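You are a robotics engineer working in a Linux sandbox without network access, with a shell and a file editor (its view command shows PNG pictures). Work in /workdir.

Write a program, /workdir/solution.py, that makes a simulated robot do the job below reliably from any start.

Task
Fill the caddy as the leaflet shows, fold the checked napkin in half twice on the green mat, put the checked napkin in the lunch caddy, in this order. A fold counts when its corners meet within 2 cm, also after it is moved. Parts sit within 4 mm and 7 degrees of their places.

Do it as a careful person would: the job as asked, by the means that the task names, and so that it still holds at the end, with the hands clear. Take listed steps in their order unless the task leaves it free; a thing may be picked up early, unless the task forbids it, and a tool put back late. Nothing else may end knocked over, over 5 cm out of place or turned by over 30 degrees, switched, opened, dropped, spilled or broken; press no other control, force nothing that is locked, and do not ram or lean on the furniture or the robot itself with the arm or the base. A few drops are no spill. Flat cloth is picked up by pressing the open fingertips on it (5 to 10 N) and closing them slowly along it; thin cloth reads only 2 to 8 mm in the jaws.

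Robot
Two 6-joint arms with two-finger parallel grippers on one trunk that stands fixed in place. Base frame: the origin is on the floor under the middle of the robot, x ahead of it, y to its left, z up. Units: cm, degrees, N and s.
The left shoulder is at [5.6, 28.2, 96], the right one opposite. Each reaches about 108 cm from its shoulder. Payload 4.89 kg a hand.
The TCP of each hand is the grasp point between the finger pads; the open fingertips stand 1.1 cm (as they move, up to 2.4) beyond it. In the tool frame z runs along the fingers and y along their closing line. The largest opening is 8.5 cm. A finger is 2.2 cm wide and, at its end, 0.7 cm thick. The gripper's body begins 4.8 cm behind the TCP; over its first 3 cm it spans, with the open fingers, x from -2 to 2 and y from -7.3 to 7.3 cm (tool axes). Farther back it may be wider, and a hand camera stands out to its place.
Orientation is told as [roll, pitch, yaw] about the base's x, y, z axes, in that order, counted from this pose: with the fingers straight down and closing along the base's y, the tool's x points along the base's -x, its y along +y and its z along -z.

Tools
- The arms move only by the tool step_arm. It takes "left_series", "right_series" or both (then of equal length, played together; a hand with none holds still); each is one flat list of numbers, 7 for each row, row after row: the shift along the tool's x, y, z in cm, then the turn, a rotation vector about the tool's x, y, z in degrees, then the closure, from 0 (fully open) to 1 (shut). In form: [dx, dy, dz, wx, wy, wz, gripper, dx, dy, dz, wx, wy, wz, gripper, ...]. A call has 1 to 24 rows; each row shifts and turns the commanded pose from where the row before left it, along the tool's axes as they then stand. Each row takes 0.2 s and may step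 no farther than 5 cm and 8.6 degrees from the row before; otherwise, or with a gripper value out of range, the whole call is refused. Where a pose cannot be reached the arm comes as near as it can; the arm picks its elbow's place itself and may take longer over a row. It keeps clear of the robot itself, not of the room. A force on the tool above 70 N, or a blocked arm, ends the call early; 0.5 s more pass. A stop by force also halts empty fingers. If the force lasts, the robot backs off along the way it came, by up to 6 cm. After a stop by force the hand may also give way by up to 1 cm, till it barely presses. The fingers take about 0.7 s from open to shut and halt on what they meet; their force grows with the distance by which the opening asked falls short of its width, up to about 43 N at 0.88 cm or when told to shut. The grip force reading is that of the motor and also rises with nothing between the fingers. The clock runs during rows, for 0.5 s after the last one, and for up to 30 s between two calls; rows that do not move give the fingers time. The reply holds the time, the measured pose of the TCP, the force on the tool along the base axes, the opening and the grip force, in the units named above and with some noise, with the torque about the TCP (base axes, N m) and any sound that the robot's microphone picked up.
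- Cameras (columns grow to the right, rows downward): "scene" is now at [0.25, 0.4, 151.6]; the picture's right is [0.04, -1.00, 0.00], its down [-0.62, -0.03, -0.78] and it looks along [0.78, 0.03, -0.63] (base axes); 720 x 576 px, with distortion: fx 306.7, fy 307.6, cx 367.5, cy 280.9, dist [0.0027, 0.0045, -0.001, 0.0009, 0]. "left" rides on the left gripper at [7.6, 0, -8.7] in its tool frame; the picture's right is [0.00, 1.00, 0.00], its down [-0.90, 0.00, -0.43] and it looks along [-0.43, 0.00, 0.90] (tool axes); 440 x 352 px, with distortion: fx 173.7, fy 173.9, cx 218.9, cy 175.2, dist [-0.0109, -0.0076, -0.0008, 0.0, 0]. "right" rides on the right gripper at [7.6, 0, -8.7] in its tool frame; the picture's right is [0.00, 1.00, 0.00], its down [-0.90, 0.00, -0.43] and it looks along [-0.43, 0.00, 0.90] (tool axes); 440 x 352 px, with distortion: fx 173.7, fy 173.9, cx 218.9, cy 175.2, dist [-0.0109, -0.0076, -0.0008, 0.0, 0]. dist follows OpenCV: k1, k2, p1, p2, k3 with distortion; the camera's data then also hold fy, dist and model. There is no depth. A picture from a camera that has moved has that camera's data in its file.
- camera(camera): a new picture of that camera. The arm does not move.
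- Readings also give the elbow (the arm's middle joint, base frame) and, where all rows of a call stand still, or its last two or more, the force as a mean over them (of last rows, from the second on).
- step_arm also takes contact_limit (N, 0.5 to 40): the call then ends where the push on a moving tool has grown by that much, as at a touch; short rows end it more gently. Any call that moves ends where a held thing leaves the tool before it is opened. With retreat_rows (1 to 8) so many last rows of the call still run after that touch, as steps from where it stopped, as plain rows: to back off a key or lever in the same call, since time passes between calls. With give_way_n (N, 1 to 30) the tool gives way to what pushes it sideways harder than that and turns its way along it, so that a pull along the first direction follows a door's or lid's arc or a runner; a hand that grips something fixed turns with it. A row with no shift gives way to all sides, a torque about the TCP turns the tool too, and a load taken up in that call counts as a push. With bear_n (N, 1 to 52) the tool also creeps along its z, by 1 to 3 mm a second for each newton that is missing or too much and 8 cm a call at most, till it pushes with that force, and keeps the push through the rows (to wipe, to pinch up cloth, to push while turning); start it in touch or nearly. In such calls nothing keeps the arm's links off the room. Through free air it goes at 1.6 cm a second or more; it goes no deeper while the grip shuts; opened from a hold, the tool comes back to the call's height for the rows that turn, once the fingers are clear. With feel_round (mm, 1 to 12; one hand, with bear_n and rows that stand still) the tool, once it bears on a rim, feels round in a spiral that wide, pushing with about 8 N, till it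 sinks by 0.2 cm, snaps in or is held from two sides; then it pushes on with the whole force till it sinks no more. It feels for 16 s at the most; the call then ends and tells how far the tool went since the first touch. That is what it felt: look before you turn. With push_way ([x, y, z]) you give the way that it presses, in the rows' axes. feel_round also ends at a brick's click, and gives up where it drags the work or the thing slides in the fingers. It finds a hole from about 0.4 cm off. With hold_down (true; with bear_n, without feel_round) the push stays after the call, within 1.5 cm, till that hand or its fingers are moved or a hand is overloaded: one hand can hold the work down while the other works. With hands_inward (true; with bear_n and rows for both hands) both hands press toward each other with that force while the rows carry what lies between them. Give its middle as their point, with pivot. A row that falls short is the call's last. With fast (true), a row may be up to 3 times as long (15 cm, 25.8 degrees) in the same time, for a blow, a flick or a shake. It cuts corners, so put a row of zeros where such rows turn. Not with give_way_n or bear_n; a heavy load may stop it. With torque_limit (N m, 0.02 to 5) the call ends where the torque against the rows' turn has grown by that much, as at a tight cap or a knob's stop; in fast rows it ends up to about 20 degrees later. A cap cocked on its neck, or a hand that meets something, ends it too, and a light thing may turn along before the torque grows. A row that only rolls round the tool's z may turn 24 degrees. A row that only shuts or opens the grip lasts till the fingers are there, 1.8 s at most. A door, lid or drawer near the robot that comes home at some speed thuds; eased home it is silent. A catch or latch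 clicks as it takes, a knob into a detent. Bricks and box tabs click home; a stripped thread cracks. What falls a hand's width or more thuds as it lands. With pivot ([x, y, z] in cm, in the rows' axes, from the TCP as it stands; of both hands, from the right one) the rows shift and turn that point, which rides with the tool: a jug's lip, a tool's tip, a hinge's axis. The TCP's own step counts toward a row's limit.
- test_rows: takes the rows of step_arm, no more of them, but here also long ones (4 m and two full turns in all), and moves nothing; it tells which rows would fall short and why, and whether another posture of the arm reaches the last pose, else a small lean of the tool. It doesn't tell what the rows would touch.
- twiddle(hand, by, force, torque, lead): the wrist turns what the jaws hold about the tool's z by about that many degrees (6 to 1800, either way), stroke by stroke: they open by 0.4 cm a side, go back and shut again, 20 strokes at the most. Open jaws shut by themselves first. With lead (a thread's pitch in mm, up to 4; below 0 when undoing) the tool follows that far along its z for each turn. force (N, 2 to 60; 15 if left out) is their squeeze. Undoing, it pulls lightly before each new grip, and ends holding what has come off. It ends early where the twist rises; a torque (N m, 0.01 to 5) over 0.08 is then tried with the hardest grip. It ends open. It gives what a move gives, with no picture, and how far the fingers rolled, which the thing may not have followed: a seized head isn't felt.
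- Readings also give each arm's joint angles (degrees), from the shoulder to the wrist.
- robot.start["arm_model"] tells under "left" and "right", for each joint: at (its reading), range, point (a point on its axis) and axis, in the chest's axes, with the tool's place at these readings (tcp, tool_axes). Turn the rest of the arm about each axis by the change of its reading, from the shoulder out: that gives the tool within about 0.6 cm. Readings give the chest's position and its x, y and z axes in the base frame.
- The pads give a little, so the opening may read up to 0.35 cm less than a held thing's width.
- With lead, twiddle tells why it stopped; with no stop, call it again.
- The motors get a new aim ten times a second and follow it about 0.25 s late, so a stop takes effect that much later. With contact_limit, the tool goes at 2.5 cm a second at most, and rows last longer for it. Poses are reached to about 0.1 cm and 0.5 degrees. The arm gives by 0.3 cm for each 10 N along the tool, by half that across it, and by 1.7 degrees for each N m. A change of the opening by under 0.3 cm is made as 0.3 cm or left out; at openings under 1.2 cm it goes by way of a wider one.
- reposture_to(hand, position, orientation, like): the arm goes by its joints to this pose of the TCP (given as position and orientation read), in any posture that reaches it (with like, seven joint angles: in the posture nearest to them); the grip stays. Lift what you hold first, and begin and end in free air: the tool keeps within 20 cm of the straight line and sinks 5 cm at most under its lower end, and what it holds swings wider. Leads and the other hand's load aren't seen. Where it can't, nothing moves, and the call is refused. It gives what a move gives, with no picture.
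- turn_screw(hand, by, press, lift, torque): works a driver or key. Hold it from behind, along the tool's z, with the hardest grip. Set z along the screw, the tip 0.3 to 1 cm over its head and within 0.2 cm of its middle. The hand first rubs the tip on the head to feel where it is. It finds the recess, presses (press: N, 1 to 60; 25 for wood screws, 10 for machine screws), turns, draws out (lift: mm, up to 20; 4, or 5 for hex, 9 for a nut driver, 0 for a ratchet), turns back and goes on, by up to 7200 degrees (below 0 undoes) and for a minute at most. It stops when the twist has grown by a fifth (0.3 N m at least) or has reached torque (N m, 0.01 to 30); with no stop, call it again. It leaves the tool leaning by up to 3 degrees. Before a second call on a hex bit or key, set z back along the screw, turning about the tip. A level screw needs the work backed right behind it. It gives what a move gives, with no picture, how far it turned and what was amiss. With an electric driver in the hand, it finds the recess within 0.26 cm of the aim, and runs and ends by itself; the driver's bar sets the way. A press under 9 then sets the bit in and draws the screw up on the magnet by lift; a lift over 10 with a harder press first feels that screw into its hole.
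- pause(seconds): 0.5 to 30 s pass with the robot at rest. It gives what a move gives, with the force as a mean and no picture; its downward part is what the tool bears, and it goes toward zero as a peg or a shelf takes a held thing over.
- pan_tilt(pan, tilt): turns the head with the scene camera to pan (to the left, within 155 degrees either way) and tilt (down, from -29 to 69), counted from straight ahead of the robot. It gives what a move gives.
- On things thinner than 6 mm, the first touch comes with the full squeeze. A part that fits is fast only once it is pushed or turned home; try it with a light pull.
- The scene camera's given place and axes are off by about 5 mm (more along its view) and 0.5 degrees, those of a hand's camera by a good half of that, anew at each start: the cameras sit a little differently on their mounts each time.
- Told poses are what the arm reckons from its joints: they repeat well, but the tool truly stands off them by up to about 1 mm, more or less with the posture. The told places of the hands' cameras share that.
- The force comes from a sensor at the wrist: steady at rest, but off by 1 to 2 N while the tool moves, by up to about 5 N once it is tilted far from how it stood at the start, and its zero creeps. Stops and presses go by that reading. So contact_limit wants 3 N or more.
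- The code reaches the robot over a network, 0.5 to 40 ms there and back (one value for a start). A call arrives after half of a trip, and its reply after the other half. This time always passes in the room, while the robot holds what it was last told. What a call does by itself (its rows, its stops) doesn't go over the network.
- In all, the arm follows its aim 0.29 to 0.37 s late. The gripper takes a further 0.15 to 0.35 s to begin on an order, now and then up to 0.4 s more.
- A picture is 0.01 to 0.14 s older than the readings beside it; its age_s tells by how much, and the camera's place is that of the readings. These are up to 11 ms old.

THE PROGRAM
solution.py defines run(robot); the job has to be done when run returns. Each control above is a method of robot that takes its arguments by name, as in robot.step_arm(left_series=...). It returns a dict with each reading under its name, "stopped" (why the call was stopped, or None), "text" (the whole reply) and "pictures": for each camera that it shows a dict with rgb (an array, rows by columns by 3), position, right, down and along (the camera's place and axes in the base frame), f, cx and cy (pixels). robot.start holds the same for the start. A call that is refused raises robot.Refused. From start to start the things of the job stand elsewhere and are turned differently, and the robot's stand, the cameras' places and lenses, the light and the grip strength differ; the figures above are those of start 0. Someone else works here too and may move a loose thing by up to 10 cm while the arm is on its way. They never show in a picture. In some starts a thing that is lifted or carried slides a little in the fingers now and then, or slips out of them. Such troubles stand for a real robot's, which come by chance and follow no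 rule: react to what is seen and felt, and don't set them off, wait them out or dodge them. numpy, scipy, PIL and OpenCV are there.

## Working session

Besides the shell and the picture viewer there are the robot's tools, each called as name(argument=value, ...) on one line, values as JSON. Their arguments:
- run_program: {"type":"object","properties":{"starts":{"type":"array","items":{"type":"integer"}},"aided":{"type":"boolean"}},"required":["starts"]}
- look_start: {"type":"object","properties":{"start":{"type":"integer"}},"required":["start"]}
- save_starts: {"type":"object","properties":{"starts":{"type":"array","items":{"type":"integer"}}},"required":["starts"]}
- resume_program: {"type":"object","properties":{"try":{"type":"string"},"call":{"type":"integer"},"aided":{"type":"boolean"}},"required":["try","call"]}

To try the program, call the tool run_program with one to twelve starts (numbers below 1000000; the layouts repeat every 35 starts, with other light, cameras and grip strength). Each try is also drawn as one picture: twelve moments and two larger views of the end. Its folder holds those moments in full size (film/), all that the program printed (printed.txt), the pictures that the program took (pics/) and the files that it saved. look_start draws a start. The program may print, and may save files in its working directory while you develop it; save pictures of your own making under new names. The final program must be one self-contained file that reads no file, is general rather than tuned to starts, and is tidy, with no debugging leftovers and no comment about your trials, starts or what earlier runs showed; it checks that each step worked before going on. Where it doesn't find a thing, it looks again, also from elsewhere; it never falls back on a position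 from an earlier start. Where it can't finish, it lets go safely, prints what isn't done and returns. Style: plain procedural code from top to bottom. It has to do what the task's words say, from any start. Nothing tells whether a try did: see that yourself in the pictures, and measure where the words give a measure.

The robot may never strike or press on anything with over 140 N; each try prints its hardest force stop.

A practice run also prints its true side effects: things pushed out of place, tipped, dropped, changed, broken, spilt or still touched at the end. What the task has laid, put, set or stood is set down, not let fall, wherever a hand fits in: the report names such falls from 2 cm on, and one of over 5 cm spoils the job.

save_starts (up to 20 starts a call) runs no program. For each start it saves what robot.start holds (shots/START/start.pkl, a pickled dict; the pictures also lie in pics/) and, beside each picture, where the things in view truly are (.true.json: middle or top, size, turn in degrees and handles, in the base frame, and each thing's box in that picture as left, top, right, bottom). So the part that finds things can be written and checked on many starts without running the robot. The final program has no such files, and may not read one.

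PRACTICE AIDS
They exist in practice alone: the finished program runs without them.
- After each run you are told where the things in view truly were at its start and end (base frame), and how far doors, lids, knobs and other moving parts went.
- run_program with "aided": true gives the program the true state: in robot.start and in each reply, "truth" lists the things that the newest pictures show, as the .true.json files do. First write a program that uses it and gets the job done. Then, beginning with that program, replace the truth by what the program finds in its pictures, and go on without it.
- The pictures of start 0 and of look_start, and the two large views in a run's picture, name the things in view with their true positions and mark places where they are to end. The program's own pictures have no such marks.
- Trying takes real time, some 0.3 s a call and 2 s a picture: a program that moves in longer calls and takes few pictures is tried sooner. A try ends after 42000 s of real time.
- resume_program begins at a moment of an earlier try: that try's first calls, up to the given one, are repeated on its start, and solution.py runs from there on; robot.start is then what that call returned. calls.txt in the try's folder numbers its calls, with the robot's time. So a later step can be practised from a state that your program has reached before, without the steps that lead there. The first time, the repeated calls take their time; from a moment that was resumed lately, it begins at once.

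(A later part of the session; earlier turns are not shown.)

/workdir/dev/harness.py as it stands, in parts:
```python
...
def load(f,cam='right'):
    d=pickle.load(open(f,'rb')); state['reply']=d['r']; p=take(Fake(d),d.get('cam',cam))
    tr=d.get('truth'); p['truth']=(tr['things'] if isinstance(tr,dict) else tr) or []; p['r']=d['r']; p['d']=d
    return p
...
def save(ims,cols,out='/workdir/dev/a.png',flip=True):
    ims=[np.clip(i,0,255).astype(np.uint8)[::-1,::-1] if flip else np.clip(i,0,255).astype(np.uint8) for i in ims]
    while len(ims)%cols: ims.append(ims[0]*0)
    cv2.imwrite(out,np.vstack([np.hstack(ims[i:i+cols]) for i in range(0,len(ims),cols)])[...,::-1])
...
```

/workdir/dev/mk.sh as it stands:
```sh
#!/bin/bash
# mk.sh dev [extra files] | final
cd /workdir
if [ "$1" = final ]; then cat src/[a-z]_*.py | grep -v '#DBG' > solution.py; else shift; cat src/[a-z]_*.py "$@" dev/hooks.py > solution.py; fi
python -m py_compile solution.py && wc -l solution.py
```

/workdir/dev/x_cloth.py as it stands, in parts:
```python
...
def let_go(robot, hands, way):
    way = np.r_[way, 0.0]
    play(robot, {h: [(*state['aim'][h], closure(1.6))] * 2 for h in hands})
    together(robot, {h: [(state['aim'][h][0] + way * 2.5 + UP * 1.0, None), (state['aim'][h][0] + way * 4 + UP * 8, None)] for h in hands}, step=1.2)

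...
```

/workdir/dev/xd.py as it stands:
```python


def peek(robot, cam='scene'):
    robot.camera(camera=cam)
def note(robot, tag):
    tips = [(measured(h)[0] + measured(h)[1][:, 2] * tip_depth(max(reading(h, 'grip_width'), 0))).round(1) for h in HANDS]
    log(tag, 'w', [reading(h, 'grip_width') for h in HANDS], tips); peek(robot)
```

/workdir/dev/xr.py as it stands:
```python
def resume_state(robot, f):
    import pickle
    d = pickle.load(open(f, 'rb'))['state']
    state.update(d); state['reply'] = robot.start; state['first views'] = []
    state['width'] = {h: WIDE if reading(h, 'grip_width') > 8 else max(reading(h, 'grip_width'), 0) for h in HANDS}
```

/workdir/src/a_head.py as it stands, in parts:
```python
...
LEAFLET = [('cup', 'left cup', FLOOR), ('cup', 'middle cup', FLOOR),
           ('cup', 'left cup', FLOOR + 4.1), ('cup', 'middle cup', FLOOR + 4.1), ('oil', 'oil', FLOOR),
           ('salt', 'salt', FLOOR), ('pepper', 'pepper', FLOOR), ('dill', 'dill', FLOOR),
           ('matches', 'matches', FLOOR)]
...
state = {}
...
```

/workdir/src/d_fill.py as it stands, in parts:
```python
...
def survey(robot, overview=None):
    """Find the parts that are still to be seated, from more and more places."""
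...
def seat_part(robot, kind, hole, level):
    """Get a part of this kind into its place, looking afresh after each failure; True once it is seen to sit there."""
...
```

```bash
cd /workdir; cat src/c_vision.py
```

```text
# ---------------------------------------------------------------- pictures

def eye_of(pic, mount=None):
    """The camera's true place and axes: the told ones, with the right camera's mount error taken out."""
    if mount is None:
        mount = state['mount'] if pic['name'] == 'right' else np.zeros(6)
    axes = np.array([pic['right'], pic['down'], pic['along']]).T
    return pic['position'] + axes @ mount[:3], axes @ turned(mount[3:], 1)


def project(pic, points, mount=None):
    """Pixels (column, row) of points; those behind the camera land outside the picture."""
    eye, axes = eye_of(pic, mount)
    seen = (np.asarray(points, float) - eye) @ axes
    x, y = np.moveaxis(np.clip(seen[..., :2] / np.maximum(seen[..., 2:], 1e-3), -1.8, 1.8), -1, 0)
    k1, k2, p1, p2, k3 = pic['dist']
    r = np.minimum(x * x + y * y, 3.0)
    grow = 1 + k1 * r + k2 * r ** 2 + k3 * r ** 3
    return np.stack([pic['cx'] + pic['f'] * (x * grow + 2 * p1 * x * y + p2 * (r + 2 * x * x)),
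                     pic['cy'] + pic['fy'] * (y * grow + p1 * (r + 2 * y * y) + 2 * p2 * x * y)], -1)


def pick(image, pixels):
    """The image's values at the nearest pixels, its border's for those outside."""
    return image[np.clip(np.rint(pixels[..., 1]), 0, image.shape[0] - 1).astype(int),
                 np.clip(np.rint(pixels[..., 0]), 0, image.shape[1] - 1).astype(int)]


def cover(mask, pixels, value=0):
    return cv2.fillConvexPoly(mask, cv2.convexHull(pixels.astype(np.int32)), value)


def colour_shares(pixels, ground, palette):
    """For each colour of a palette, how surely each pixel has it; the ground's colour sets the white balance."""
    logs = np.log((pixels + 6) / (ground + 6))
    spread = np.array([0.08, 0.1, 0.3], np.float32)
    shade = np.stack([logs[..., 0] - logs[..., 1], logs[..., 2] - logs[..., 1], logs.mean(-1)], -1) / spread
    misses = np.full((len(palette), *pixels.shape[:-1]), np.inf, np.float32)
    for miss, line in zip(misses, palette.values()):
        line = np.array(line, np.float32) / spread
        for first, step in zip(line, np.diff(line, axis=0)):
            along = np.clip((shade - first) @ step / (step @ step), 0, 1)
            np.minimum(miss, np.linalg.norm(shade - first - along[..., None] * step, axis=-1), out=miss)
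    weights = np.exp(-2.5 * (misses - np.min(misses, axis=0)))
    return dict(zip(palette, weights / weights.sum(0)))


def colours_in(pic):
    """For each colour, how surely each pixel of a picture has it."""
    rgb = cv2.GaussianBlur(pic['rgb'], (0, 0), 0.6)
    red, green, blue = np.moveaxis(rgb, -1, 0)
    greenish = (green > 1.03 * red) & (green > 1.1 * blue) & (green > 50)
    if greenish.mean() > 0.01:
        state['mat colour'] = np.median(rgb[greenish], axis=0)
    colours = colour_shares(rgb, state['mat colour'], COLOURS)
    if state['caddy'] is not None and state['seated'] < len(LEAFLET):
        tray = cover(0 * pic['free'], project(pic, on_caddy([(x, y, RIM) for x, y in TRAY])), 1) * pic['free'] > 0
        if tray.sum() > 2000:
            for name, share in colour_shares(rgb[tray], np.median(rgb[tray], axis=0), TRAY_COLOURS).items():
                colours[name][tray] = share
    return colours


def take(robot, hand='right'):
    """A new picture from a hand's camera, with its colours and a mask of the pixels that the hand leaves free."""
    pic = dict(robot.camera(camera=hand)['pictures'][hand], name=hand)
    pic['rgb'] = pic['rgb'].astype(np.float32)
    pic['free'] = np.pad(np.ones(np.subtract(pic['rgb'].shape[:2], 6), np.uint8), 3)
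    position, axes = measured(hand)
    balls = hand_balls(reading(hand, 'grip_width'))[:-5]
    centres = position + balls[:, :3] @ axes.T
    depths = (centres - pic['position']) @ pic['along']
    for pixel, radius in zip(project(pic, centres), balls[:, 3] * pic['f'] / depths):
        cv2.circle(pic['free'], tuple(int(v) for v in pixel), int(1.25 * radius + (4 if radius > 13 else 1)), 0, -1)
    pic['colours'] = colours_in(pic)
    return pic


def ring(foot, axis, height, radius, angles, toward=(1, 0.01, 0.01)):
    """Points round an axis; angles (radians) count from the side that faces the direction toward."""
    front = toward - axis * np.sum(toward * axis, axis=-1, keepdims=True)
    front = (front / np.linalg.norm(front, axis=-1, keepdims=True))[..., None, :]
    angles = np.asarray(angles, float)[:, None]
    side = np.cross(axis, front)
    return (foot + axis * height)[..., None, :] + radius * (np.cos(angles) * front + np.sin(angles) * side)


def free_of(pic, bodies):
    """The picture's mask of free pixels without those that these parts (kind, foot, axis) cover."""
    free = pic['free'].copy()
    for kind, foot, axis in bodies:
        part = PARTS[kind]
        ends = [ring(foot, axis, height, part['radius'] + 0.2, np.arange(12) * np.pi / 6)
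                for height in (0, part['height'])]
        cover(free, project(pic, np.concatenate(ends)))
    return free


def edge_strengths(pic, pixels, normals, reach):
    """How sharply the colour changes along each normal, in quarter pixels out to reach on both sides."""
    offsets = np.arange(-reach - 2, reach + 2.1, 0.25)
    spots = (pixels[:, None] + normals[:, None] * offsets[:, None]).astype(np.float32)
    values = cv2.remap(pic['rgb'], spots[..., 0], spots[..., 1], cv2.INTER_CUBIC)
    return np.linalg.norm(gaussian_filter1d(values, 2.5, axis=1, order=1), axis=2)[:, 8:-8]


def edge_pixels(pic, free, shape, values):
    """Where a shape's edges should show: pixels, normals and whether each is in free view."""
    pixels, ahead = shape(values, pic)
    along = (ahead - pixels) / np.maximum(np.linalg.norm(ahead - pixels, axis=1, keepdims=True), 1e-9)
    return pixels, along[:, ::-1] * [1, -1], pick(free, pixels) > 0


def search_edges(views, shape, values, spans, count=13):
    """The values, within spans of the given ones, that lay a shape's edges best on those in the views."""
    trials = np.array(list(itertools.product(*[np.unique(np.linspace(-span, span, count)) for span in spans])))
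    score = np.zeros(len(trials))
    for pic, free in views:
        pixels, normals, seen = edge_pixels(pic, free, shape, values)
        slopes = [((shape(values + nudge, pic)[0] - pixels) * normals).sum(1) / 0.01
                  for nudge in 0.01 * np.eye(len(values))]
        offsets = (trials @ slopes)[:, seen]
        if seen.any():
            reach = int(min(np.abs(offsets).max(), 40)) + 1
            strength = edge_strengths(pic, pixels[seen], normals[seen], reach)
            strength = cv2.GaussianBlur(strength / (strength + 2.5), (13, 1), 2)
            columns = np.clip(np.rint(4 * (offsets + reach)), 0, 8 * reach).astype(int)
            score += strength[np.arange(seen.sum()), columns].sum(1)
    return values + trials[score.argmax()]


def fit_edges(views, shape, values, spreads, reaches=(2.5, 1.5, 1.5)):
    """Fit a shape's values to the edges in views (picture, mask); also gives the share of its edges found."""
    start = values = np.array(values, float)
    for reach in reaches:
        targets, expected = [], 0
        for pic, free in views:
            pixels, normals, seen = edge_pixels(pic, free, shape, values)
            strength = edge_strengths(pic, pixels, normals, reach)
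            best = np.clip(strength.argmax(1), 1, strength.shape[1] - 2)
            before, peak, after = (strength[np.arange(len(best)), best + k] for k in (-1, 0, 1))
            fine = np.clip(0.5 * (before - after) / np.minimum(before - 2 * peak + after, -1e-6), -1, 1)
            found = seen & (peak >= before) & (peak >= after) & (peak > 1.0)
            targets.append((pic, pixels + normals * ((best + fine) / 4 - reach)[:, None], normals, found))
            expected += seen.sum()

        def misses(trial):
            return np.concatenate([((shape(trial, pic)[0] - spots) * normals).sum(1)[found]
                                   for pic, spots, normals, found in targets] + [0.3 * (trial - start) / spreads])

        fit = least_squares(misses, values, loss='cauchy', f_scale=0.4, max_nfev=12)
        values = fit.x
    return values, np.sum(np.abs(fit.fun[:-len(values)]) < 0.7) / max(expected, 20)


def table_grid(low, high, pitch, height=0.0):
    """Points on a level grid between two corners, so high over the mat."""
    x, y = np.meshgrid(np.arange(low[0], high[0], pitch), np.arange(low[1], high[1], pitch), indexing='ij')
    return np.stack([x, y, np.full(x.shape, state['table'] + height)], -1)


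# ---------------------------------------------------------------- the caddy

def on_caddy(points, pose=None):
    """Base frame places of points given in the caddy's frame; a pose is x, y, turn and the mat's height."""
    x, y, turn, table = (*state['caddy'], state['table']) if pose is None else pose
    return np.asarray(points, float) @ turned(UP, turn).T + [x, y, table]


def in_caddy(points):
    return (points - on_caddy([0, 0, 0])) @ turned(UP, state['caddy'][2])


def caddy_edges():
    """Points on the caddy's top edges, and points a little farther along those edges."""
    length, width = CADDY_HALF
    lines = [((length, -width, BLOCK_TOP), (length, width, BLOCK_TOP)),
             ((BLOCK_FRONT, -width + 1, BLOCK_TOP), (BLOCK_FRONT, width - 1, BLOCK_TOP))]
    lines += [((BLOCK_FRONT, y, BLOCK_TOP), (length, y, BLOCK_TOP)) for y in (-width, width)]
    both = []
    for ahead in (0, 0.003):
        shares = np.linspace(0.05, 0.95, 16)[:, None] + ahead
        points = [np.add(first, shares * np.subtract(second, first)) for first, second in lines]
        points += [ring(np.array([x, y, 0]), UP, BLOCK_TOP, radius, np.arange(28) * np.pi / 14 + ahead)
                   for x, y, radius in HOLES.values()]
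        both.append(np.concatenate(points))
    return np.array(both)


CADDY_EDGES = caddy_edges()


def caddy_shape(values, pic):
    return project(pic, on_caddy(CADDY_EDGES, (*values, state['table'])))


def spot_caddy(pic):
    """A rough pose of the caddy: a wooden rectangle of its size with the mat all round it."""
    grid = table_grid((45, -65), (125, 65), 0.5, BLOCK_TOP)
    pixels = project(pic, grid)
    colours = {name: pick(share * pic['free'], pixels) for name, share in pic['colours'].items()}
    wooden = colours['wood'] + colours['orange'] + 0.5 * (colours['grey'] + colours['yellow']) - colours['mat']
    offsets = np.stack(np.meshgrid(*[np.arange(-25, 25.1, 0.5)] * 2, indexing='ij'), -1)
    best = (0.0, None)
    for turn in range(-30, 31, 3):
        beyond = (np.abs(offsets @ turned(UP, turn)[:2, :2]) - CADDY_HALF).max(-1)
        inside, outside = (beyond < 0) & (beyond > -4), (beyond > 0) & (beyond < 4)
        score = cv2.filter2D(wooden.astype(np.float32), -1, inside / inside.sum() - outside / outside.sum(),
                             borderType=cv2.BORDER_CONSTANT)
        if score.max() > best[0]:
            best = (score.max(), np.array([*grid.reshape(-1, 3)[score.argmax(), :2], turn]))
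    log('spot_caddy', best)  #DBG
    return best[1] if best[0] > 0.7 else None


def calibrate(pics):
    """From several views of the caddy, learn the right camera's mount error and the mat's height."""
    def shape(values, pic):
        return project(pic, on_caddy(CADDY_EDGES, values[:4]), values[4:])

    start = [*state['caddy'], state['table'], *state['mount']]
    values, share = fit_edges([(pic, pic['free']) for pic in pics], shape, start,
                              [2, 2, 5, 2, 0.3, 0.3, 0.3, 0.4, 0.4, 0.4], reaches=(6, 4, 3, 2, 1.5, 1.5))
    log('calibrate', values, share)  #DBG
    if share > 0.6:
        state.update(caddy=values[:3], table=values[3], mount=values[4:])
    return share > 0.6


def track_caddy(pic, bodies, spans=(0.6, 0.6, 1.5)):
    """Bring the caddy's pose up to date from one picture; False if it isn't near where it was."""
    views = [(pic, free_of(pic, bodies))]
    start = search_edges(views, caddy_shape, state['caddy'], spans)
    values, share = fit_edges(views, caddy_shape, start, [0.3, 0.3, 0.5])
    log('track', values, share)  #DBG
    if share > 0.5:
        state['caddy'] = values
    return share > 0.5


# ---------------------------------------------------------------- the parts

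def seat_of(hole, level):
    return on_caddy([*HOLES[hole][:2], level])


def depth_of(level):
    """How deep a part whose foot stands so high is sunk in the block, or in the cup under it."""
    return BLOCK_TOP - FLOOR if level == FLOOR else 0.9


def seated_bodies():
    return [(kind, seat_of(hole, level), UP) for kind, hole, level in LEAFLET[:state['seated']]]


def known_bodies(but=None):
    """The seated parts and the loose ones, but for the loose one with this index."""
    return seated_bodies() + [body for index, body in enumerate(state['loose']) if index != but]


def middle_of(kind, foot, axis):
    return foot + axis * PARTS[kind]['height'] / 2


def part_outline(pic, kind, foot, axis, sunk=0.0):
    """Points on the edges of a part, sunk so deep in a hole, and a little farther along; hidden ones out of sight."""
    part, toward = PARTS[kind], eye_of(pic)[0] - foot
    front = unit(toward - axis * (toward @ axis))
    flank = np.arccos(min(part['radius'] / (toward @ front), 0.9))
    spots = [(height, radius, side * angle, 0, 0.01, *whence) for height, radius, first, last, whence in part['rings']
             for angle in np.radians(np.linspace(first, last, 6)) for side in (-1, 1)]
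    spots += [(height, radius, side * flank, 0.01, 0, *ALWAYS) for low, high, radius in part['sides']
              for height in np.arange(low, high, 0.5) for side in (-1, 1)]
    height, radius, angle, rise, turn, low, high = np.array([spot for spot in spots if spot[0] >= sunk]).T[..., None]
    height, angle = np.array([height, height + rise]), np.array([angle, angle + turn])
    points = foot + height * axis + radius * (np.cos(angle) * front + np.sin(angle) * np.cross(axis, front))
    return np.where((low < toward @ axis) & (toward @ axis <= high), points, foot + 1000 * np.array(pic['right']))


def colour_score(views, kind, feet, axis):
    """How well the colours in the views agree with a part of this kind at each of the feet, up to 1."""
    part = PARTS[kind]
    total, weight = 0.0, 0.0
    for pic, free in views:
        toward = eye_of(pic)[0] - feet
        slant = np.linalg.norm(np.cross(toward, axis), axis=-1) - part['radius']
        trust = np.clip(2.5 * slant / np.linalg.norm(toward, axis=-1), 0, 1) * 20 / np.linalg.norm(toward, axis=-1)
        height, radius, body = part['patches'][1]
        probes = [(*patch, (-0.7, 0, 0.7), 1 / 12) for patch in part['patches']]
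        probes += [(height, radius + 0.7, body, (-1.6, 1.6), -0.2), (-0.9, radius, body, (-0.4, 0.4), -0.1)]
        for height, radius, colour, angles, worth in probes:
            pixels = project(pic, ring(feet, axis, height, radius, angles, toward))
            seen = pick(free, pixels) * trust[..., None]
            total = total + worth * (seen * pick(pic['colours'][colour], pixels)).sum(-1)
            weight = weight + max(worth, 0) * seen.sum(-1)
    return total / np.maximum(weight, 0.4)


def fit_standing(views, kind, foot, span=0.8, sunk=0.0):
    """Refine where an upright part stands; also gives the share of its edges found."""
    def shape(values, pic):
        return project(pic, part_outline(pic, kind, np.array([*values, foot[2]]), UP, sunk))

    values, share = fit_edges(views, shape, search_edges(views, shape, foot[:2], (span, span)), [1, 1])
    return np.array([*values, foot[2]]), share


def lacks_rim(views, kind, foot):
    """Whether a cup that is taken to stand upright shows its pale rim in none of the views of its top."""
    inside, wall = (4.9, 1.6), (4.0, 2.68)
    circles, paler = [inside, wall, *np.linspace((4.9, 2.1), (4.9, 2.9), 9)], []
    for pic, free in views if kind == 'cup' else ():
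        toward = eye_of(pic)[0] - foot
        pixels = project(pic, [ring(foot, UP, *circle, np.linspace(-1, 1, 15), toward) for circle in circles])
        if pick(free, pixels).mean() > 0.8:
            red = np.log(np.median(pick(pic['rgb'][..., 0], pixels), axis=1) + 6)
            paler.append(red[2:].max() - red[:2].max())
    log('rim', paler) if paler else None  #DBG
    return max(paler, default=1) < 0.35


def fit_held(pic, kind, foot, axis):
    """The foot and axis of a held part by the picture: it may have slid or swung between the pads."""
    position, axes = measured('right')
    across = np.array([axes[:, 1], np.cross(axis, axes[:, 1])])

    def pose(values):
        """The part slid along its axis, shifted sideways and ahead, swung and rolled by these five values."""
        swing = turned(values[3:] @ across, 1)
        return position + values[1:3] @ across + swing @ (foot + values[0] * axis - position), swing @ axis

    def shape(values, pic):
        return project(pic, part_outline(pic, kind, *pose(values)))

    views = [(pic, pic['free'])]
    start = search_edges(views, shape, np.zeros(5), (0.15, 0.25, 0, 0, 0))
    steady, steady_share = fit_edges(views, shape, start, [0.1, 0.15, 0.01, 0.1, 0.1])
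    starts = [search_edges(views, shape, np.array([slide, steady[1], 0, swing, 0]), (0.45, 0.15, 0, 6, 0))
              for slide in (0.2, -0.6, -1.4, -2.2, -3.0) for swing in (-11, 0, 11)]
    fits = [fit_edges(views, shape, start, [0.3, 0.15, 0.05, 3, 3]) for start in [steady] + starts]
    values, share = max(fits + [(steady, steady_share + 0.04)],
                        key=lambda fit: fit[1] - np.abs(fit[0]) @ [0.02, 0, 0.35, 0.003, 0.003])
    log('held', kind, values, share, 'steady', steady_share)  #DBG
    return pose(values) if share > 0.5 else (foot, axis)


def resting_height(points):
    """How high over the mat a thing at these places rests: on the mat, in the tray or on the block."""
    local = in_caddy(points)
    within = (np.abs(local[..., :2]) < CADDY_HALF).all(-1)
    return within * np.where(local[..., 0] > BLOCK_FRONT, BLOCK_TOP, FLOOR)


def views_of(pics, foot, bodies):
    """The pictures with masks of what the hand, the caddy's walls and these other parts leave in view of a part."""
    (length, width), views = CADDY_HALF, []
    for pic in pics:
        below = pic['position'][:2]
        free = free_of(pic, [body for body in bodies if 1.0 < np.linalg.norm(body[1][:2] - foot[:2]) and
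                             np.linalg.norm(body[1][:2] - below) < np.linalg.norm(foot[:2] - below)])
        eye, place = in_caddy(pic['position']), in_caddy(foot)
        for across, wall in ((0, [(-length, 0.8 - length), (-width, width)]),
                             (1, [(-length, BLOCK_FRONT), (-width, 0.8 - width)]),
                             (1, [(-length, BLOCK_FRONT), (width - 0.8, width)])):
            if (eye[across] > np.mean(wall[across])) != (place[across] > np.mean(wall[across])):
                cover(free, project(pic, on_caddy(list(itertools.product(*wall, (0, RIM + 0.15))))))
        views.append((pic, free))
    return views


def lacking(bodies):
    """The kind of each part that is neither seated nor among these bodies."""
    wanted, kinds = ([entry[0] for entry in entries] for entries in (LEAFLET[state['seated']:], bodies))
    return [kind for index, kind in enumerate(wanted) if wanted[:index].count(kind) >= kinds.count(kind)]


def gap_between(body, other):
    """Roughly how far apart two parts are; below zero if they would overlap."""
    cores, radii = [], [PARTS[some[0]]['radius'] for some in (body, other)]
    for (kind, foot, axis), radius in zip((body, other), radii):
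        cores.append(foot + axis * np.linspace(radius, PARTS[kind]['height'] - radius, 5)[:, None])
    return np.linalg.norm(cores[0][:, None] - cores[1], axis=2).min() - sum(radii)


def crowded(body, others):
    return any(gap_between(body, other) < -0.6 for other in others)


def search_grid(pics, pitch):
    """The places where a loose part may be, at the height on which it would rest; and which of them are on the mat."""
    grid = table_grid(state['caddy'][:2] - [23, 40], state['caddy'][:2] + [28, 50], pitch)
    green = np.max([pick(pic['colours']['mat'] * pic['free'], project(pic, grid)) for pic in pics], axis=0)
    green = cv2.blur(green, (7, 7))
    on_mat = cover(np.zeros(green.shape, np.uint8), np.argwhere(green >= 0.8 * green.max())[:, ::-1], 1)
    return grid + UP * resting_height(grid)[..., None], on_mat


def standing_candidates(pics, kind):
    """The likeliest places for unknown upright parts of a kind: how well each fits, and its kind, foot and axis."""
    (grid, on_mat), known = search_grid(pics, 0.5), known_bodies()
    score = on_mat * colour_score([(pic, pic['free']) for pic in pics], kind, grid, UP)
    for _, foot, _ in known:
        score[np.linalg.norm(grid[..., :2] - foot[:2], axis=-1) < 3] = 0
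    candidates = []
    while len(candidates) < lacking(state['loose']).count(kind) + 3 and score.max() > 0.15:
        rough = grid.reshape(-1, 3)[score.argmax()]
        views = views_of(pics, rough, known)
        foot, share = fit_standing(views, kind, rough)
        worth = share * colour_score(views, kind, foot, UP)
        candidates.append((min(worth, 0.3) if lacks_rim(views, kind, foot) else worth, (kind, foot, UP)))
        score[np.linalg.norm(grid - rough, axis=-1) < 2.5] = 0
    return candidates


def find_standing(pics):
    """Add to the loose parts those that plainly stand upright in the pictures; gives the doubtful ones."""
    doubtful = []
    candidates = [candidate for kind in set(lacking(state['loose'])) for candidate in standing_candidates(pics, kind)]
    for worth, body in sorted(candidates, key=lambda candidate: -candidate[0]):
        if worth > 0.12 and body[0] in lacking(state['loose']) and not crowded(body, known_bodies()):
            log('  cand', *body[:2], worth, 'TAKEN' * bool(worth > 0.38))  #DBG
            (state['loose'] if worth > 0.38 else doubtful).append(body)
    return doubtful


# ---------------------------------------------------------------- parts that have fallen

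def suspects(views, earlier, kind):
    """Places, the likeliest first, that show a part's colour in these views and did not in the earlier ones."""
    _, radius, colour = PARTS[kind]['patches'][0]
    grid, on_mat = search_grid([pic for pic, _ in views], 0.4)
    grid = grid + UP * radius
    shares = [sum(pick(pic['colours'][colour] * free, project(pic, grid)) for pic, free in some) /
              np.maximum(sum(pick(free, project(pic, grid)) for pic, free in some), 1.5) for some in (views, earlier)]
    score = cv2.GaussianBlur((shares[0] - shares[1]) * (0.25 + 0.75 * on_mat), (0, 0), 2.5)
    places = []
    while len(places) < 3 and score.max() > 0.12:
        places.append(grid.reshape(-1, 3)[score.argmax()])
        log('  suspect', kind, places[-1], score.max())  #DBG
        score[np.linalg.norm(grid - places[-1], axis=-1) < 4.5] = 0
    return places


def edge_directions(pic):
    """For each pixel, how much the edges around it face each way: the three numbers of a structure tensor."""
    across, down = (cv2.Sobel(pic['rgb'], cv2.CV_32F, *order) / 8 for order in ((1, 0), (0, 1)))
    tensor = np.stack([(across * across).sum(2), (across * down).sum(2), (down * down).sum(2)], -1)
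    return cv2.GaussianBlur(tensor / (tensor[..., :1] + tensor[..., 2:] + 60), (0, 0), 1.5)


def edge_score(views, directions, kind, feet, axis):
    """How well the edges in the views agree with a part at each of the feet, which lie near each other."""
    total, weight = 0.0, 0.0
    for (pic, free), tensor in zip(views, directions):
        outline = part_outline(pic, kind, feet.mean(0), axis)
        x, y = np.diff(project(pic, outline), axis=0)[0].T
        facing = np.stack([y * y - x * x / 2, -3 * x * y, x * x - y * y / 2], -1) / (x * x + y * y + 1e-12)[:, None]
        pixels = project(pic, outline[0] + (feet - feet.mean(0))[:, None])
        total = total + (pick(free, pixels) * (pick(tensor, pixels) * facing).sum(-1)).sum(-1)
        weight = weight + pick(free, pixels).sum(-1)
    return total / np.maximum(weight, 60)


def seam_shows(views, kind, foot, axis):
    """From -1 to 1: how much more sharply a part's colour changes where its cap begins than at its other end."""
    part, sharpness = PARTS[kind], np.full(2, 1e-4)
    if 'seam' not in part:
        return 0.0
    heights = part['seam'] + np.linspace(-0.7, 0.7, 29)
    for pic, free in views:
        toward = eye_of(pic)[0] - middle_of(kind, foot, axis)
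        pixels = project(pic, [[ring(foot, axis, height, part['radius'], np.linspace(-0.7, 0.7, 15), toward)
                                for height in end] for end in (heights, part['height'] - heights)]).astype(np.float32)
        if pick(free, pixels).all():
            profiles = [cv2.remap(pic['rgb'], *end.transpose(2, 0, 1), cv2.INTER_CUBIC).mean(1) for end in pixels]
            bends = gaussian_filter1d(np.log(np.maximum(profiles, 0) + 6), 2, axis=1, order=2)[:, 5:-5]
            sharpness += np.linalg.norm(bends, axis=2).max(1) * np.linalg.norm(np.cross(unit(toward), axis)) ** 2
    return (sharpness[0] - sharpness[1]) / sharpness.sum()


def fit_fallen(views, kind, middle, axis):
    """Refine the foot and axis of a part that lies or leans; also gives the share of its edges found."""
    across = unit(np.cross(axis, [0.001, 0, 1]))

    def pose(values):
        leaned = unit(axis + values[3] * across + values[4] * np.cross(across, axis))
        return middle + values[:3] - leaned * PARTS[kind]['height'] / 2, leaned

    def shape(values, pic):
        return project(pic, part_outline(pic, kind, *pose(values)))

    start = search_edges(views, shape, np.zeros(5), (0.45, 0.45, 0.3, 0.15, 0.15), 7)
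    values, share = fit_edges(views, shape, start, [1, 1, 0.5, 0.3, 0.3])
    return (*pose(values), share)


def rough_poses(views, kind, place):
    """For each of many axes, upright first: how well a part near a place agrees with the views, its foot, the axis."""
    part, poses = PARTS[kind], []
    directions = [edge_directions(pic) for pic, _ in views]
    grid = table_grid(place - part['height'] / 2, place + part['height'] / 2, 0.4).reshape(-1, 3)
    grid = np.vstack([grid + UP * (resting_height(grid)[:, None] + raised) for raised in (0, 0.6, -0.6, 1.5, 3)])
    for tilt in (0, 22, 45, 68, 90, 112, 180):
        for yaw in np.linspace(0, 360, max(round(24 * np.sin(np.radians(tilt))), 1), endpoint=False):
            axis = turned(UP, yaw) @ turned([0, 1, 0], tilt) @ UP
            rise = part['radius'] * np.hypot(*axis[:2]) + part['height'] / 2 * abs(axis[2])
            feet = grid + UP * rise - axis * part['height'] / 2
            colour = colour_score(views, kind, feet, axis)
            likely = np.argsort(-colour)[:400]
            score = np.maximum(colour[likely] + 0.4, 0) * edge_score(views, directions, kind, feet[likely], axis)
            poses.append((score.max(), feet[likely[score.argmax()]], axis))
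    return poses


def fit_anyhow(views, kind, place):
    """How well, at best, a part that stands, leans or lies near a place fits the views; and its kind, foot and axis."""
    (_, foot, _), *fallen = rough_poses(views, kind, place)
    foot, share = fit_standing(views, kind, np.array([*foot[:2], state['table'] + resting_height(foot)]))
    upturned = lacks_rim(views, kind, foot)
    fits = [fit_fallen(views, kind, middle_of(kind, foot, UP), -UP) if upturned else (foot, UP, share + 0.1)]
    for _, foot, axis in sorted(fallen, key=lambda pose: -pose[0])[:6]:
        both = [fit_fallen(views, kind, middle_of(kind, foot, axis), way) for way in (axis, -axis)]
        log('    both', [(middle_of(kind, *fit[:2]), fit[1], fit[2], colour_score(views, kind, *fit[:2]), seam_shows(views, kind, *fit[:2])) for fit in both])  #DBG
        fit = max(both, key=lambda fit: fit[2] + 0.3 * seam_shows(views, kind, *fit[:2]))
        if fit[1][2] < 0.98:
            fits.append(fit)
    return max([(share * np.sqrt(max(colour_score(views, kind, foot, axis), 0)), (kind, foot, axis))
                for foot, axis, share in fits if not crowded((kind, foot, axis), known_bodies())],
               key=lambda fit: fit[0], default=(0, None))
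```

```bash
cd /workdir; ls dev | tail -n +101; cat dev/harness.py; for f in dev/x*.py; do echo "== $f"; wc -l $f; done; cat dev/rl.sh; cat dev/ed.py; cat dev/judge.py
```

```text
t65.py
t7.py
t8.py
t9.py
tray_shades.pkl
v1.png
v2.png
x0.py
x1.py
x2.py
x3.py
x4.py
x5.py
x6.py
x_cloth.py
x_fill.py
x_pinch.py
x_run.py
xc.py
xd.py
xn.py
xp.py
xr.py
xr1.py
xt.py
xt1.py
xt2.py
xt3.py
xu.py
zoom.py
"""Load the sources with a fake robot that replays saved pictures."""
import pickle,glob,numpy as np,sys,time,cv2
np.set_printoptions(precision=2,suppress=True,linewidth=170)
VERB=[False]
def log(*a):
    if VERB[0]: print(*a)
for f in sorted(glob.glob('/workdir/src/[a-z]_*.py')): exec(compile(open(f).read(),f,'exec'))
class Fake:
    def __init__(s,d): s.d=d
    def camera(s,camera): return {'pictures':{camera:s.d['pic']}}
def load(f,cam='right'):
    d=pickle.load(open(f,'rb')); state['reply']=d['r']; p=take(Fake(d),d.get('cam',cam))
    tr=d.get('truth'); p['truth']=(tr['things'] if isinstance(tr,dict) else tr) or []; p['r']=d['r']; p['d']=d
    return p
def reset(): state.update(mount=np.zeros(6),table=74.0,caddy=None); state['mat colour']=np.array([120,140,100.],np.float32)
KIND={'enamel cup':'cup','oil bottle':'oil','salt shaker':'salt','pepper shaker':'pepper','dill shaker':'dill','match safe':'matches'}
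PAL={'mat':(60,140,60),'blue':(0,0,255),'black':(0,0,0),'green':(0,255,0),'grey':(200,200,200),'yellow':(255,255,0),'orange':(255,128,0),'red':(255,0,0),'wood':(160,120,70)}
def labels(p): return sum(p['colours'][k][...,None]*np.array(PAL[k]) for k in PAL)
def save(ims,cols,out='/workdir/dev/a.png',flip=True):
    ims=[np.clip(i,0,255).astype(np.uint8)[::-1,::-1] if flip else np.clip(i,0,255).astype(np.uint8) for i in ims]
    while len(ims)%cols: ims.append(ims[0]*0)
    cv2.imwrite(out,np.vstack([np.hstack(ims[i:i+cols]) for i in range(0,len(ims),cols)])[...,::-1])
def report_loose(): log('LOOSE',[(k,f[:2].round(2)) for k,f,a in state['loose']])
def truth_parts(p): return [(KIND[t['name']],np.array(t['centre'])-UP*PARTS[KIND[t['name']]]['height']/2) for t in p['truth'] if t['name'] in KIND and 'centre' in t]
def loadc(f):
    d=pickle.load(open(f,'rb')); state.update({'caddy':None,**d['state']}); return load(f)
== dev/x0.py
14 dev/x0.py
== dev/x1.py
32 dev/x1.py
== dev/x2.py
28 dev/x2.py
== dev/x3.py
25 dev/x3.py
== dev/x4.py
92 dev/x4.py
== dev/x5.py
26 dev/x5.py
== dev/x6.py
31 dev/x6.py
== dev/x_cloth.py
99 dev/x_cloth.py
== dev/x_fill.py
103 dev/x_fill.py
== dev/x_pinch.py
32 dev/x_pinch.py
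== dev/x_run.py
67 dev/x_run.py
== dev/xc.py
40 dev/xc.py
== dev/xd.py
7 dev/xd.py
== dev/xn.py
15 dev/xn.py
== dev/xp.py
1 dev/xp.py
== dev/xr.py
7 dev/xr.py
== dev/xr1.py
13 dev/xr1.py
== dev/xt.py
31 dev/xt.py
== dev/xt1.py
12 dev/xt1.py
== dev/xt2.py
15 dev/xt2.py
== dev/xt3.py
31 dev/xt3.py
== dev/xu.py
10 dev/xu.py
#!/bin/bash
for d in "$@"; do echo "== $d"; sed -n '/DATA/,$p' $d/log.txt | grep -E 'CLOSE|LIFT|ROLL|rest |STOP|STRAYED|HEARD' | grep -v '\[0. 0. 1.\] 0.[4-9]' | cut -c1-140; done
def sub(f,a,b):
    f='/workdir/src/'+f; s=open(f).read(); assert s.count(a)==1,(f,a,s.count(a)); open(f,'w').write(s.replace(a,b))
def between(f,a,b,new):
    f='/workdir/src/'+f; s=open(f).read(); i=s.index(a); j=s.index(b,i+1) if b else len(s); open(f,'w').write(s[:i]+new+s[j:])
"""judge.py runs/NNN_*: judge tries from the true end state, if the folder holds it."""
import sys,os
for d in sys.argv[1:2]: print(os.listdir(d))
```

```bash
cd /workdir; cp -r src dev/src_old8; cat dev/xr.py dev/xr1.py dev/xu.py dev/xt3.py; dev/mk.sh dev dev/xd.py
```

```text
def resume_state(robot, f):
    import pickle
    d = pickle.load(open(f, 'rb'))['state']
    state.update(d); state['reply'] = robot.start; state['first views'] = []
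    state['width'] = {h: WIDE if reading(h, 'grip_width') > 8 else max(reading(h, 'grip_width'), 0) for h in HANDS}


_play = play
def play(robot, ways, **o):
    r = _play(robot, ways, **o)
    log('   play', r, [reading(h, 'grip_width') for h in HANDS], [reading(h, 'force') for h in HANDS])
    return r
def run(robot):
    resume_state(robot, '/workdir/runs/037_start1024/c250.pkl')
    napkin = napkin_in(take(robot))
    corners = corners_if(napkin, 15, 15)
    log('napkin', napkin, corners)
    lay_in_tray(robot, corners)


def run(robot):
    resume_state(robot, '/workdir/runs/046_start636/c088.pkl')
    state['width']['right'] = 4.7
    survey(robot)
    while state['seated'] < 5 and seat_part(robot, *LEAFLET[state['seated']]):
        state['seated'] += 1
    print(state['seated'])
    let_go(robot)


def do_job(robot):
    move(robot, {'left': [([58, 50, 104], hand_axes())]})
    pics = learn_camera(robot)
    survey(robot, pics)
    rng = np.random.default_rng(seed_of(robot))
    places = []
    spots = [(-13, -7), (-12, 6), (-6, 0), (0, -7), (1, 7)]
    kinds = list(rng.permutation(['pepper', 'dill', 'salt', 'matches', rng.choice(['cup', 'oil'])]))
    for kind, xy in zip(kinds[::-1], spots[::-1]):
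        spot = on_caddy([*xy, FLOOR])
        plan = max([plan_grasp(i, spot) for i, b in enumerate(state['loose']) if b[0] == kind], key=lambda o: o[0])[1]
        grasp = plan and pick_up(robot, plan[0], hand_axes(*plan[1:3]))
        if grasp and carry(robot, kind, grasp, spot, plan[3]):
            lower(robot, grasp, spot, plan[3], 1.0)
            release(robot, kind)
            state['loose'].append((kind, spot, UP))
            places.append((kind, spot))
    log('DATA')
    for view in [((-6, 0, 28), 5, 0), ((-8, -20, 22), 18, 10), ((-8, 18, 22), 22, 25), ((-16, 24, 20), 15, -10), ((-16, 0, 20), 15, 0), ((-16, -26, 20), 15, 10)]:
        look_from(robot, *view)
    for kind, place in places:
        for way in ((-0.5, 0), (-0.1, 0.55), (-0.1, -0.55)):
            travel(robot, 'right', *viewing_pose('right', place[:2], 26, way), WIDE)
            take(robot)
        log('CLOSE', kind, place + UP * 1.6, '->', middle_of(kind, place, UP), UP, 0.0)
        travel(robot, 'right', [*place[:2], state['table'] + PARTS[kind]['hold'] + 10.5], hand_axes(20, 10), 2 * PARTS[kind]['radius'] + 1.8)
        index = [i for i, b in enumerate(state['loose']) if b[1] is place][0]
        still_there(take(robot), index, 0.8)
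    return None
1733 solution.py
```

run_program(starts=[2028], aided=true)

```text
start 2028: the program ran to its end; ended at 544 s after 315 calls; force stops 0; side effects: none; picture: runs/051_start2028/film.png
truly, at the start (base frame, cm): salt shaker middle [69.7, 1.2, 77.3], turned -80.0 degrees; pepper shaker middle [87.8, -0.7, 77.3], turned -90.0 degrees; dill shaker middle [78.5, 5.7, 77.3], turned -90.0 degrees; match safe middle [68.9, -44.5, 77.8], turned -93.0 degrees; oil bottle middle [84.1, -35.8, 78.8], turned -80.0 degrees; enamel cup middle [69.8, 9.4, 76.5], turned -92.0 degrees; enamel cup middle [79.6, -1.1, 76.5], turned -102.0 degrees; enamel cup middle [72.1, -37.9, 76.5], turned -87.0 degrees; enamel cup middle [80.9, -43.1, 76.5], turned -80.0 degrees; checked napkin middle [92.0, 23.9, 74.0], its own corners [[77.0, 38.8, 74.2], [77.0, 9.0, 74.0], [107.0, 8.9, 74.0], [107.0, 39.0, 74.0]], 100% lying open; green mat top [102.5, -6.5, 74.0], turned -90.0 degrees; lunch caddy top [74.2, -18.0, 74.6], turned -90.0 degrees; lunch caddy middle [80.5, -18.0, 76.0], turned -90.0 degrees
truly, at the end (base frame, cm): salt shaker middle [88.5, -9.9, 77.9], turned -74.0 degrees; pepper shaker middle [88.4, -15.3, 77.9], turned -94.0 degrees; dill shaker middle [88.5, -20.6, 77.9], turned -92.0 degrees; match safe middle [88.5, -26.0, 78.4], turned -93.0 degrees; oil bottle middle [94.6, -25.4, 79.4], turned -47.0 degrees; enamel cup middle [94.4, -18.0, 77.1], turned -57.0 degrees; enamel cup middle [94.5, -18.1, 81.2], turned -127.0 degrees; enamel cup middle [94.5, -10.6, 81.2], turned -121.0 degrees; enamel cup middle [94.5, -10.7, 77.1], turned -95.0 degrees; checked napkin middle [74.3, -17.6, 74.9], its own corners [[67.2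, -10.4, 74.7], [67.9, -10.8, 74.7], [68.0, -10.3, 75.0], [67.2, -10.2, 74.6]], 26% lying open; green mat top [102.5, -6.5, 74.0], turned -90.0 degrees; lunch caddy top [74.2, -18.0, 74.6], turned -90.0 degrees; lunch caddy middle [80.5, -18.0, 76.0], turned -90.0 degrees; nylon washer middle [94.0, 47.0, 76.9], turned 180.0 degrees; wing nut middle [94.0, 42.0, 76.9], turned -10.0 degrees; axle spacer middle [94.0, 52.0, 76.7], turned 180.0 degrees
Done.
```

```bash
cd /workdir; grep -n "PLAN\|RETRY\|HEARD" runs/051_start2028/log.txt; python3 - <<'E'
import pickle,glob
for f in sorted(glob.glob('/workdir/runs/051_start2028/c*.pkl')):
    d=pickle.load(open(f,'rb'))
    if d['state']['seated']==6: print(f, d['state']['caddy'], d['state']['mount']); break
E
cat > dev/xv.py <<'E'


def run(robot):
    import pickle, glob
    f = next(f for f in sorted(glob.glob('/workdir/runs/051_start2028/c*.pkl')) if pickle.load(open(f, 'rb'))['state']['seated'] == 6)
    resume_state(robot, f)
    survey(robot)
    while state['seated'] < 7 and seat_part(robot, *LEAFLET[state['seated']]):
        state['seated'] += 1
    print(state['seated'])
    let_go(robot)
E
dev/mk.sh dev dev/xd.py dev/xr.py dev/xv.py
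```

```text
24: 17   23.4 PLAN cup ([ 80.79 -43.15  73.98] (20 25 10))
37: 34   59.5 PLAN cup ([69.7   9.24 73.98] (20 -25 10))
50: 51   92.7 PLAN cup ([ 71.98 -37.95  73.98] (20 45 10))
63: 67  121.4 PLAN cup ([79.49 -1.2  73.98] (20 70 45))
76: 84  150.2 PLAN oil ([ 84.01 -35.84  73.98] (20 35 35))
84: 91  161.3 RETRY oil
92: 98  172.6 PLAN oil ([ 83.73 -35.98  73.98] (20 5 35))
104:114  204.2 PLAN salt ([69.74  1.09 73.98] (20 10 10))
116:130  233.7 PLAN pepper ([87.63 -0.8  73.98] (20 30 25))
128:147  263.4 PLAN dill ([78.32  5.51 73.98] (20 40 40))
140:163  292.7 PLAN matches ([ 68.88 -44.59  73.98] (20 55 55))
/workdir/runs/051_start2028/c132.pkl [ 8.04201660e+01 -1.81300528e+01  6.86169109e-02] [-0.09198062 -0.1094333   0.04871694 -0.22707713  0.29232521 -0.27391215]
1751 solution.py
```

resume_program(try="050_start2028", call=167, aided=true)

```text
start 2028: the program ran to its end; ended at 609 s after 182 calls; force stops 0; side effects: none; picture: runs/052_start2028/film.png
truly, at the start (base frame, cm): salt shaker middle [69.7, 1.2, 77.3], turned -80.0 degrees; pepper shaker middle [87.8, -0.7, 77.3], turned -90.0 degrees; dill shaker middle [78.5, 5.7, 77.3], turned -90.0 degrees; match safe middle [68.9, -44.5, 77.8], turned -93.0 degrees; oil bottle middle [84.1, -35.8, 78.8], turned -80.0 degrees; enamel cup middle [69.8, 9.4, 76.5], turned -92.0 degrees; enamel cup middle [79.6, -1.1, 76.5], turned -102.0 degrees; enamel cup middle [72.1, -37.9, 76.5], turned -87.0 degrees; enamel cup middle [80.9, -43.1, 76.5], turned -80.0 degrees; checked napkin middle [92.0, 23.9, 74.0], its own corners [[77.0, 38.8, 74.2], [77.0, 9.0, 74.0], [107.0, 8.9, 74.0], [107.0, 39.0, 74.0]], 100% lying open; green mat top [102.5, -6.5, 74.0], turned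 -90.0 degrees; lunch caddy top [74.2, -18.0, 74.6], turned -90.0 degrees; lunch caddy middle [80.5, -18.0, 76.0], turned -90.0 degrees
truly, at the end (base frame, cm): salt shaker middle [88.5, -9.9, 77.9], turned -79.0 degrees; pepper shaker middle [80.7, -10.1, 76.2], turned -96.0 degrees; dill shaker middle [78.5, 5.7, 77.3], turned -90.0 degrees; match safe middle [68.9, -44.5, 77.8], turned -93.0 degrees; oil bottle middle [94.4, -25.5, 79.4], turned -80.0 degrees; enamel cup middle [94.5, -18.0, 77.1], turned -57.0 degrees; enamel cup middle [94.6, -10.6, 81.2], turned -162.0 degrees; enamel cup middle [94.5, -18.1, 81.2], turned -19.0 degrees; enamel cup middle [94.5, -10.6, 77.1], turned -91.0 degrees; checked napkin middle [92.0, 23.9, 74.0], its own corners [[77.0, 38.8, 74.2], [77.0, 9.0, 74.0], [107.0, 8.9, 74.0], [107.0, 39.0, 74.0]], 100% lying open; green mat top [102.5, -6.5, 74.0], turned -90.0 degrees; lunch caddy top [74.2, -18.0, 74.6], turned -90.0 degrees; lunch caddy middle [80.5, -18.0, 76.0], turned -90.0 degrees; wing nut middle [94.0, 42.0, 76.9], turned -10.0 degrees; crank handle middle [99.0, 41.9, 77.5], turned 180.0 degrees
6
```

```bash
cd /workdir; grep -v "both\|track\|cand" runs/052_start2028/log.txt | cut -c1-190 | head -70
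```

```text
  2  318.8    true pepper (80.70 -10.10 76.20) rel [  6.28   8.01 -25.82] tilt 89 yaw -96.00
  4  321.2    true pepper (80.70 -10.10 76.20) rel [  8.28  27.97 -19.71] tilt 89 yaw -96.00
  6  324.3    true pepper (80.70 -10.10 76.20) rel [  8.27 -10.03 -19.73] tilt 89 yaw -96.00
  6  324.3   suspect pepper [ 79.37 -10.1   76.14] 0.86
  6  324.3   suspect pepper [ 83.77 -11.3   76.14] 0.42
  6  324.3   suspect pepper [82.57 -6.9  76.14] 0.22
  8  327.1    true pepper (80.70 -10.10 76.20) rel [  3.74   0.86 -12.36] tilt 89 yaw -96.00
 10  329.1    true pepper (80.70 -10.10 76.20) rel [ -9.83   8.57 -11.73] tilt 89 yaw -96.00
 13  332.4    true pepper (80.70 -10.10 76.20) rel [  0.01 -14.39 -11.84] tilt 89 yaw -96.00
 13  332.4 CLOSE pepper [80.69 -9.31 74.58] -> [ 80.74 -10.13  76.1 ] [0.98 0.18 0.01] 0.45
 13  332.4 LOOSE ((matches [ 68.87 -44.56] 1.00) (dill [78.33  5.53] 1.00) (pepper [ 77.44 -10.74] 0.01))
 13  332.4 PLAN pepper None
 14  332.4 RETRY pepper
 16  340.9    true pepper (80.70 -10.10 76.20) rel [  6.44   8.01 -25.7 ] tilt 89 yaw -96.00
 18  343.2    true pepper (80.70 -10.10 76.20) rel [  8.27  27.99 -19.73] tilt 89 yaw -96.00
 20  346.3    true pepper (80.70 -10.10 76.20) rel [  8.23 -10.03 -19.7 ] tilt 89 yaw -96.00
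 20  346.3   suspect pepper [ 79.39 -10.52  76.14] 0.83
 20  346.3   suspect pepper [83.79 -9.32 76.14] 0.38
 22  349.2    true pepper (80.70 -10.10 76.20) rel [  4.98   2.1  -12.42] tilt 89 yaw -96.00
 24  351.1    true pepper (80.70 -10.10 76.20) rel [ -8.5    9.81 -11.71] tilt 89 yaw -96.00
 27  354.5    true pepper (80.70 -10.10 76.20) rel [  1.32 -13.16 -11.82] tilt 89 yaw -96.00
 27  354.5 CLOSE pepper [ 79.39 -10.52  76.14] -> [ 80.71 -10.12  76.12] [0.98 0.19 0.01] 0.44
 27  354.5 LOOSE ((matches [ 68.87 -44.58] 1.00) (dill [78.34  5.52] 1.00) (pepper [ 77.42 -10.74] 0.01))
 27  354.5 PLAN pepper None
 28  354.5 RETRY pepper
 30  363.4    true pepper (80.70 -10.10 76.20) rel [  6.2    8.01 -25.81] tilt 89 yaw -96.00
 32  365.7    true pepper (80.70 -10.10 76.20) rel [  8.42  27.95 -19.86] tilt 89 yaw -96.00
 34  368.8    true pepper (80.70 -10.10 76.20) rel [  8.16  -9.97 -19.7 ] tilt 89 yaw -96.00
 34  368.8   suspect pepper [ 79.4  -10.53  76.14] 0.82
 34  368.8   suspect pepper [83.8  -9.33 76.14] 0.37
 36  371.8    true pepper (80.70 -10.10 76.20) rel [  4.96   2.09 -12.31] tilt 89 yaw -96.00
 38  373.7    true pepper (80.70 -10.10 76.20) rel [ -8.49   9.83 -11.84] tilt 89 yaw -96.00
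 40  376.2    true pepper (80.70 -10.10 76.20) rel [  1.33 -13.21 -11.82] tilt 89 yaw -96.00
 40  376.2 CLOSE pepper [ 79.4  -10.53  76.14] -> [ 80.72 -10.13  76.09] [0.98 0.19 0.01] 0.45
 40  376.2 LOOSE ((matches [ 68.9  -44.58] 1.00) (dill [78.31  5.5 ] 1.00) (pepper [ 77.43 -10.75] 0.01))
 40  376.2 PLAN pepper None
 41  376.2 RETRY pepper
 43  386.0    true pepper (80.70 -10.10 76.20) rel [  6.33   8.04 -25.8 ] tilt 89 yaw -96.00
 45  388.3    true pepper (80.70 -10.10 76.20) rel [  8.42  28.   -19.72] tilt 89 yaw -96.00
 47  391.4    true pepper (80.70 -10.10 76.20) rel [  8.32  -9.94 -19.72] tilt 89 yaw -96.00
 47  391.4   suspect pepper [ 78.98 -10.55  76.14] 0.82
 47  391.4   suspect pepper [83.38 -9.35 76.14] 0.45
 49  394.6    true pepper (80.70 -10.10 76.20) rel [  5.44   2.08 -12.39] tilt 89 yaw -96.00
 51  396.5    true pepper (80.70 -10.10 76.20) rel [ -8.14   9.83 -11.75] tilt 89 yaw -96.00
 54  399.9    true pepper (80.70 -10.10 76.20) rel [  1.76 -13.17 -11.81] tilt 89 yaw -96.00
 54  399.9 CLOSE pepper [ 78.98 -10.55  76.14] -> [ 80.75 -10.14  76.07] [0.98 0.18 0.  ] 0.50
 54  399.9 LOOSE ((matches [ 68.86 -44.58] 1.00) (dill [78.31  5.52] 1.00) (pepper [ 77.45 -10.75] 0.00))
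 54  399.9 PLAN pepper None
 55  399.9 RETRY pepper
 57  409.6    true pepper (80.70 -10.10 76.20) rel [  6.29   7.99 -25.87] tilt 89 yaw -96.00
 59  411.9    true pepper (80.70 -10.10 76.20) rel [  8.26  28.05 -19.76] tilt 89 yaw -96.00
 61  415.0    true pepper (80.70 -10.10 76.20) rel [  8.22  -9.96 -19.75] tilt 89 yaw -96.00
 61  415.0   suspect pepper [ 79.38 -10.54  76.14] 0.82
 61  415.0   suspect pepper [83.78 -9.34 76.14] 0.37
 63  418.1    true pepper (80.70 -10.10 76.20) rel [  5.05   2.02 -12.32] tilt 89 yaw -96.00
 65  420.1    true pepper (80.70 -10.10 76.20) rel [ -8.53   9.83 -11.81] tilt 89 yaw -96.00
 67  422.6    true pepper (80.70 -10.10 76.20) rel [  1.32 -13.16 -11.78] tilt 89 yaw -96.00
 67  422.6 CLOSE pepper [ 79.38 -10.54  76.14] -> [ 80.73 -10.14  76.1 ] [0.98 0.19 0.  ] 0.46
 67  422.6 LOOSE ((matches [ 68.88 -44.57] 1.00) (dill [78.33  5.51] 1.00) (pepper [ 77.44 -10.77] 0.00))
 67  422.6 PLAN pepper None
 68  422.6 RETRY pepper
 71  433.1    true pepper (80.70 -10.10 76.20) rel [  6.39   8.08 -25.86] tilt 89 yaw -96.00
 73  435.4    true pepper (80.70 -10.10 76.20) rel [  8.3   28.01 -19.71] tilt 89 yaw -96.00
 75  438.6    true pepper (80.70 -10.10 76.20) rel [  8.23 -10.   -19.85] tilt 89 yaw -96.00
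 75  438.6   suspect pepper [ 79.41 -10.54  76.14] 0.83
 75  438.6   suspect pepper [83.81 -9.34 76.14] 0.36
 77  441.7    true pepper (80.70 -10.10 76.20) rel [  5.01   2.07 -12.37] tilt 89 yaw -96.00
 79  443.6    true pepper (80.70 -10.10 76.20) rel [ -8.49   9.86 -11.71] tilt 89 yaw -96.00
 82  447.0    true pepper (80.70 -10.10 76.20) rel [  1.34 -13.17 -11.78] tilt 89 yaw -96.00
 82  447.0 CLOSE pepper [ 79.41 -10.54  76.14] -> [ 80.73 -10.13  76.08] [0.98 0.19 0.01] 0.45
```

```bash
cd /workdir; python3 - <<'E'
from PIL import Image
im=Image.open('runs/050_start2028/film/10_545s.png'); print(im.size)
w,h=im.size
im.crop((int(w*.4),int(h*.22),int(w*.72),int(h*.58))).resize((1100,990),Image.LANCZOS).save('dev/a.png')
E
cat runs/050_start2028/pics/331_right.json; ls runs/050_start2028/pics | grep "^33\|^34"
```

```text
(640, 400)
{"position": [72.14, 0.48, 96.5], "right": [-0.3986, 0.9171, -0.0001], "down": [0.8277, 0.3599, 0.4306], "along": [0.3949, 0.1715, -0.9026], "f": 173.7, "cx": 218.9, "cy": 175.2, "fy": 173.9, "dist": [-0.0109, -0.0076, -0.0008, 0.0, 0], "model": "radial", "age_s": 0.027}331_right.json
331_right.png
342_right.json
342_right.png
344_right.json
344_right.png
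346_right.json
346_right.png
348_right.json
348_right.png
```

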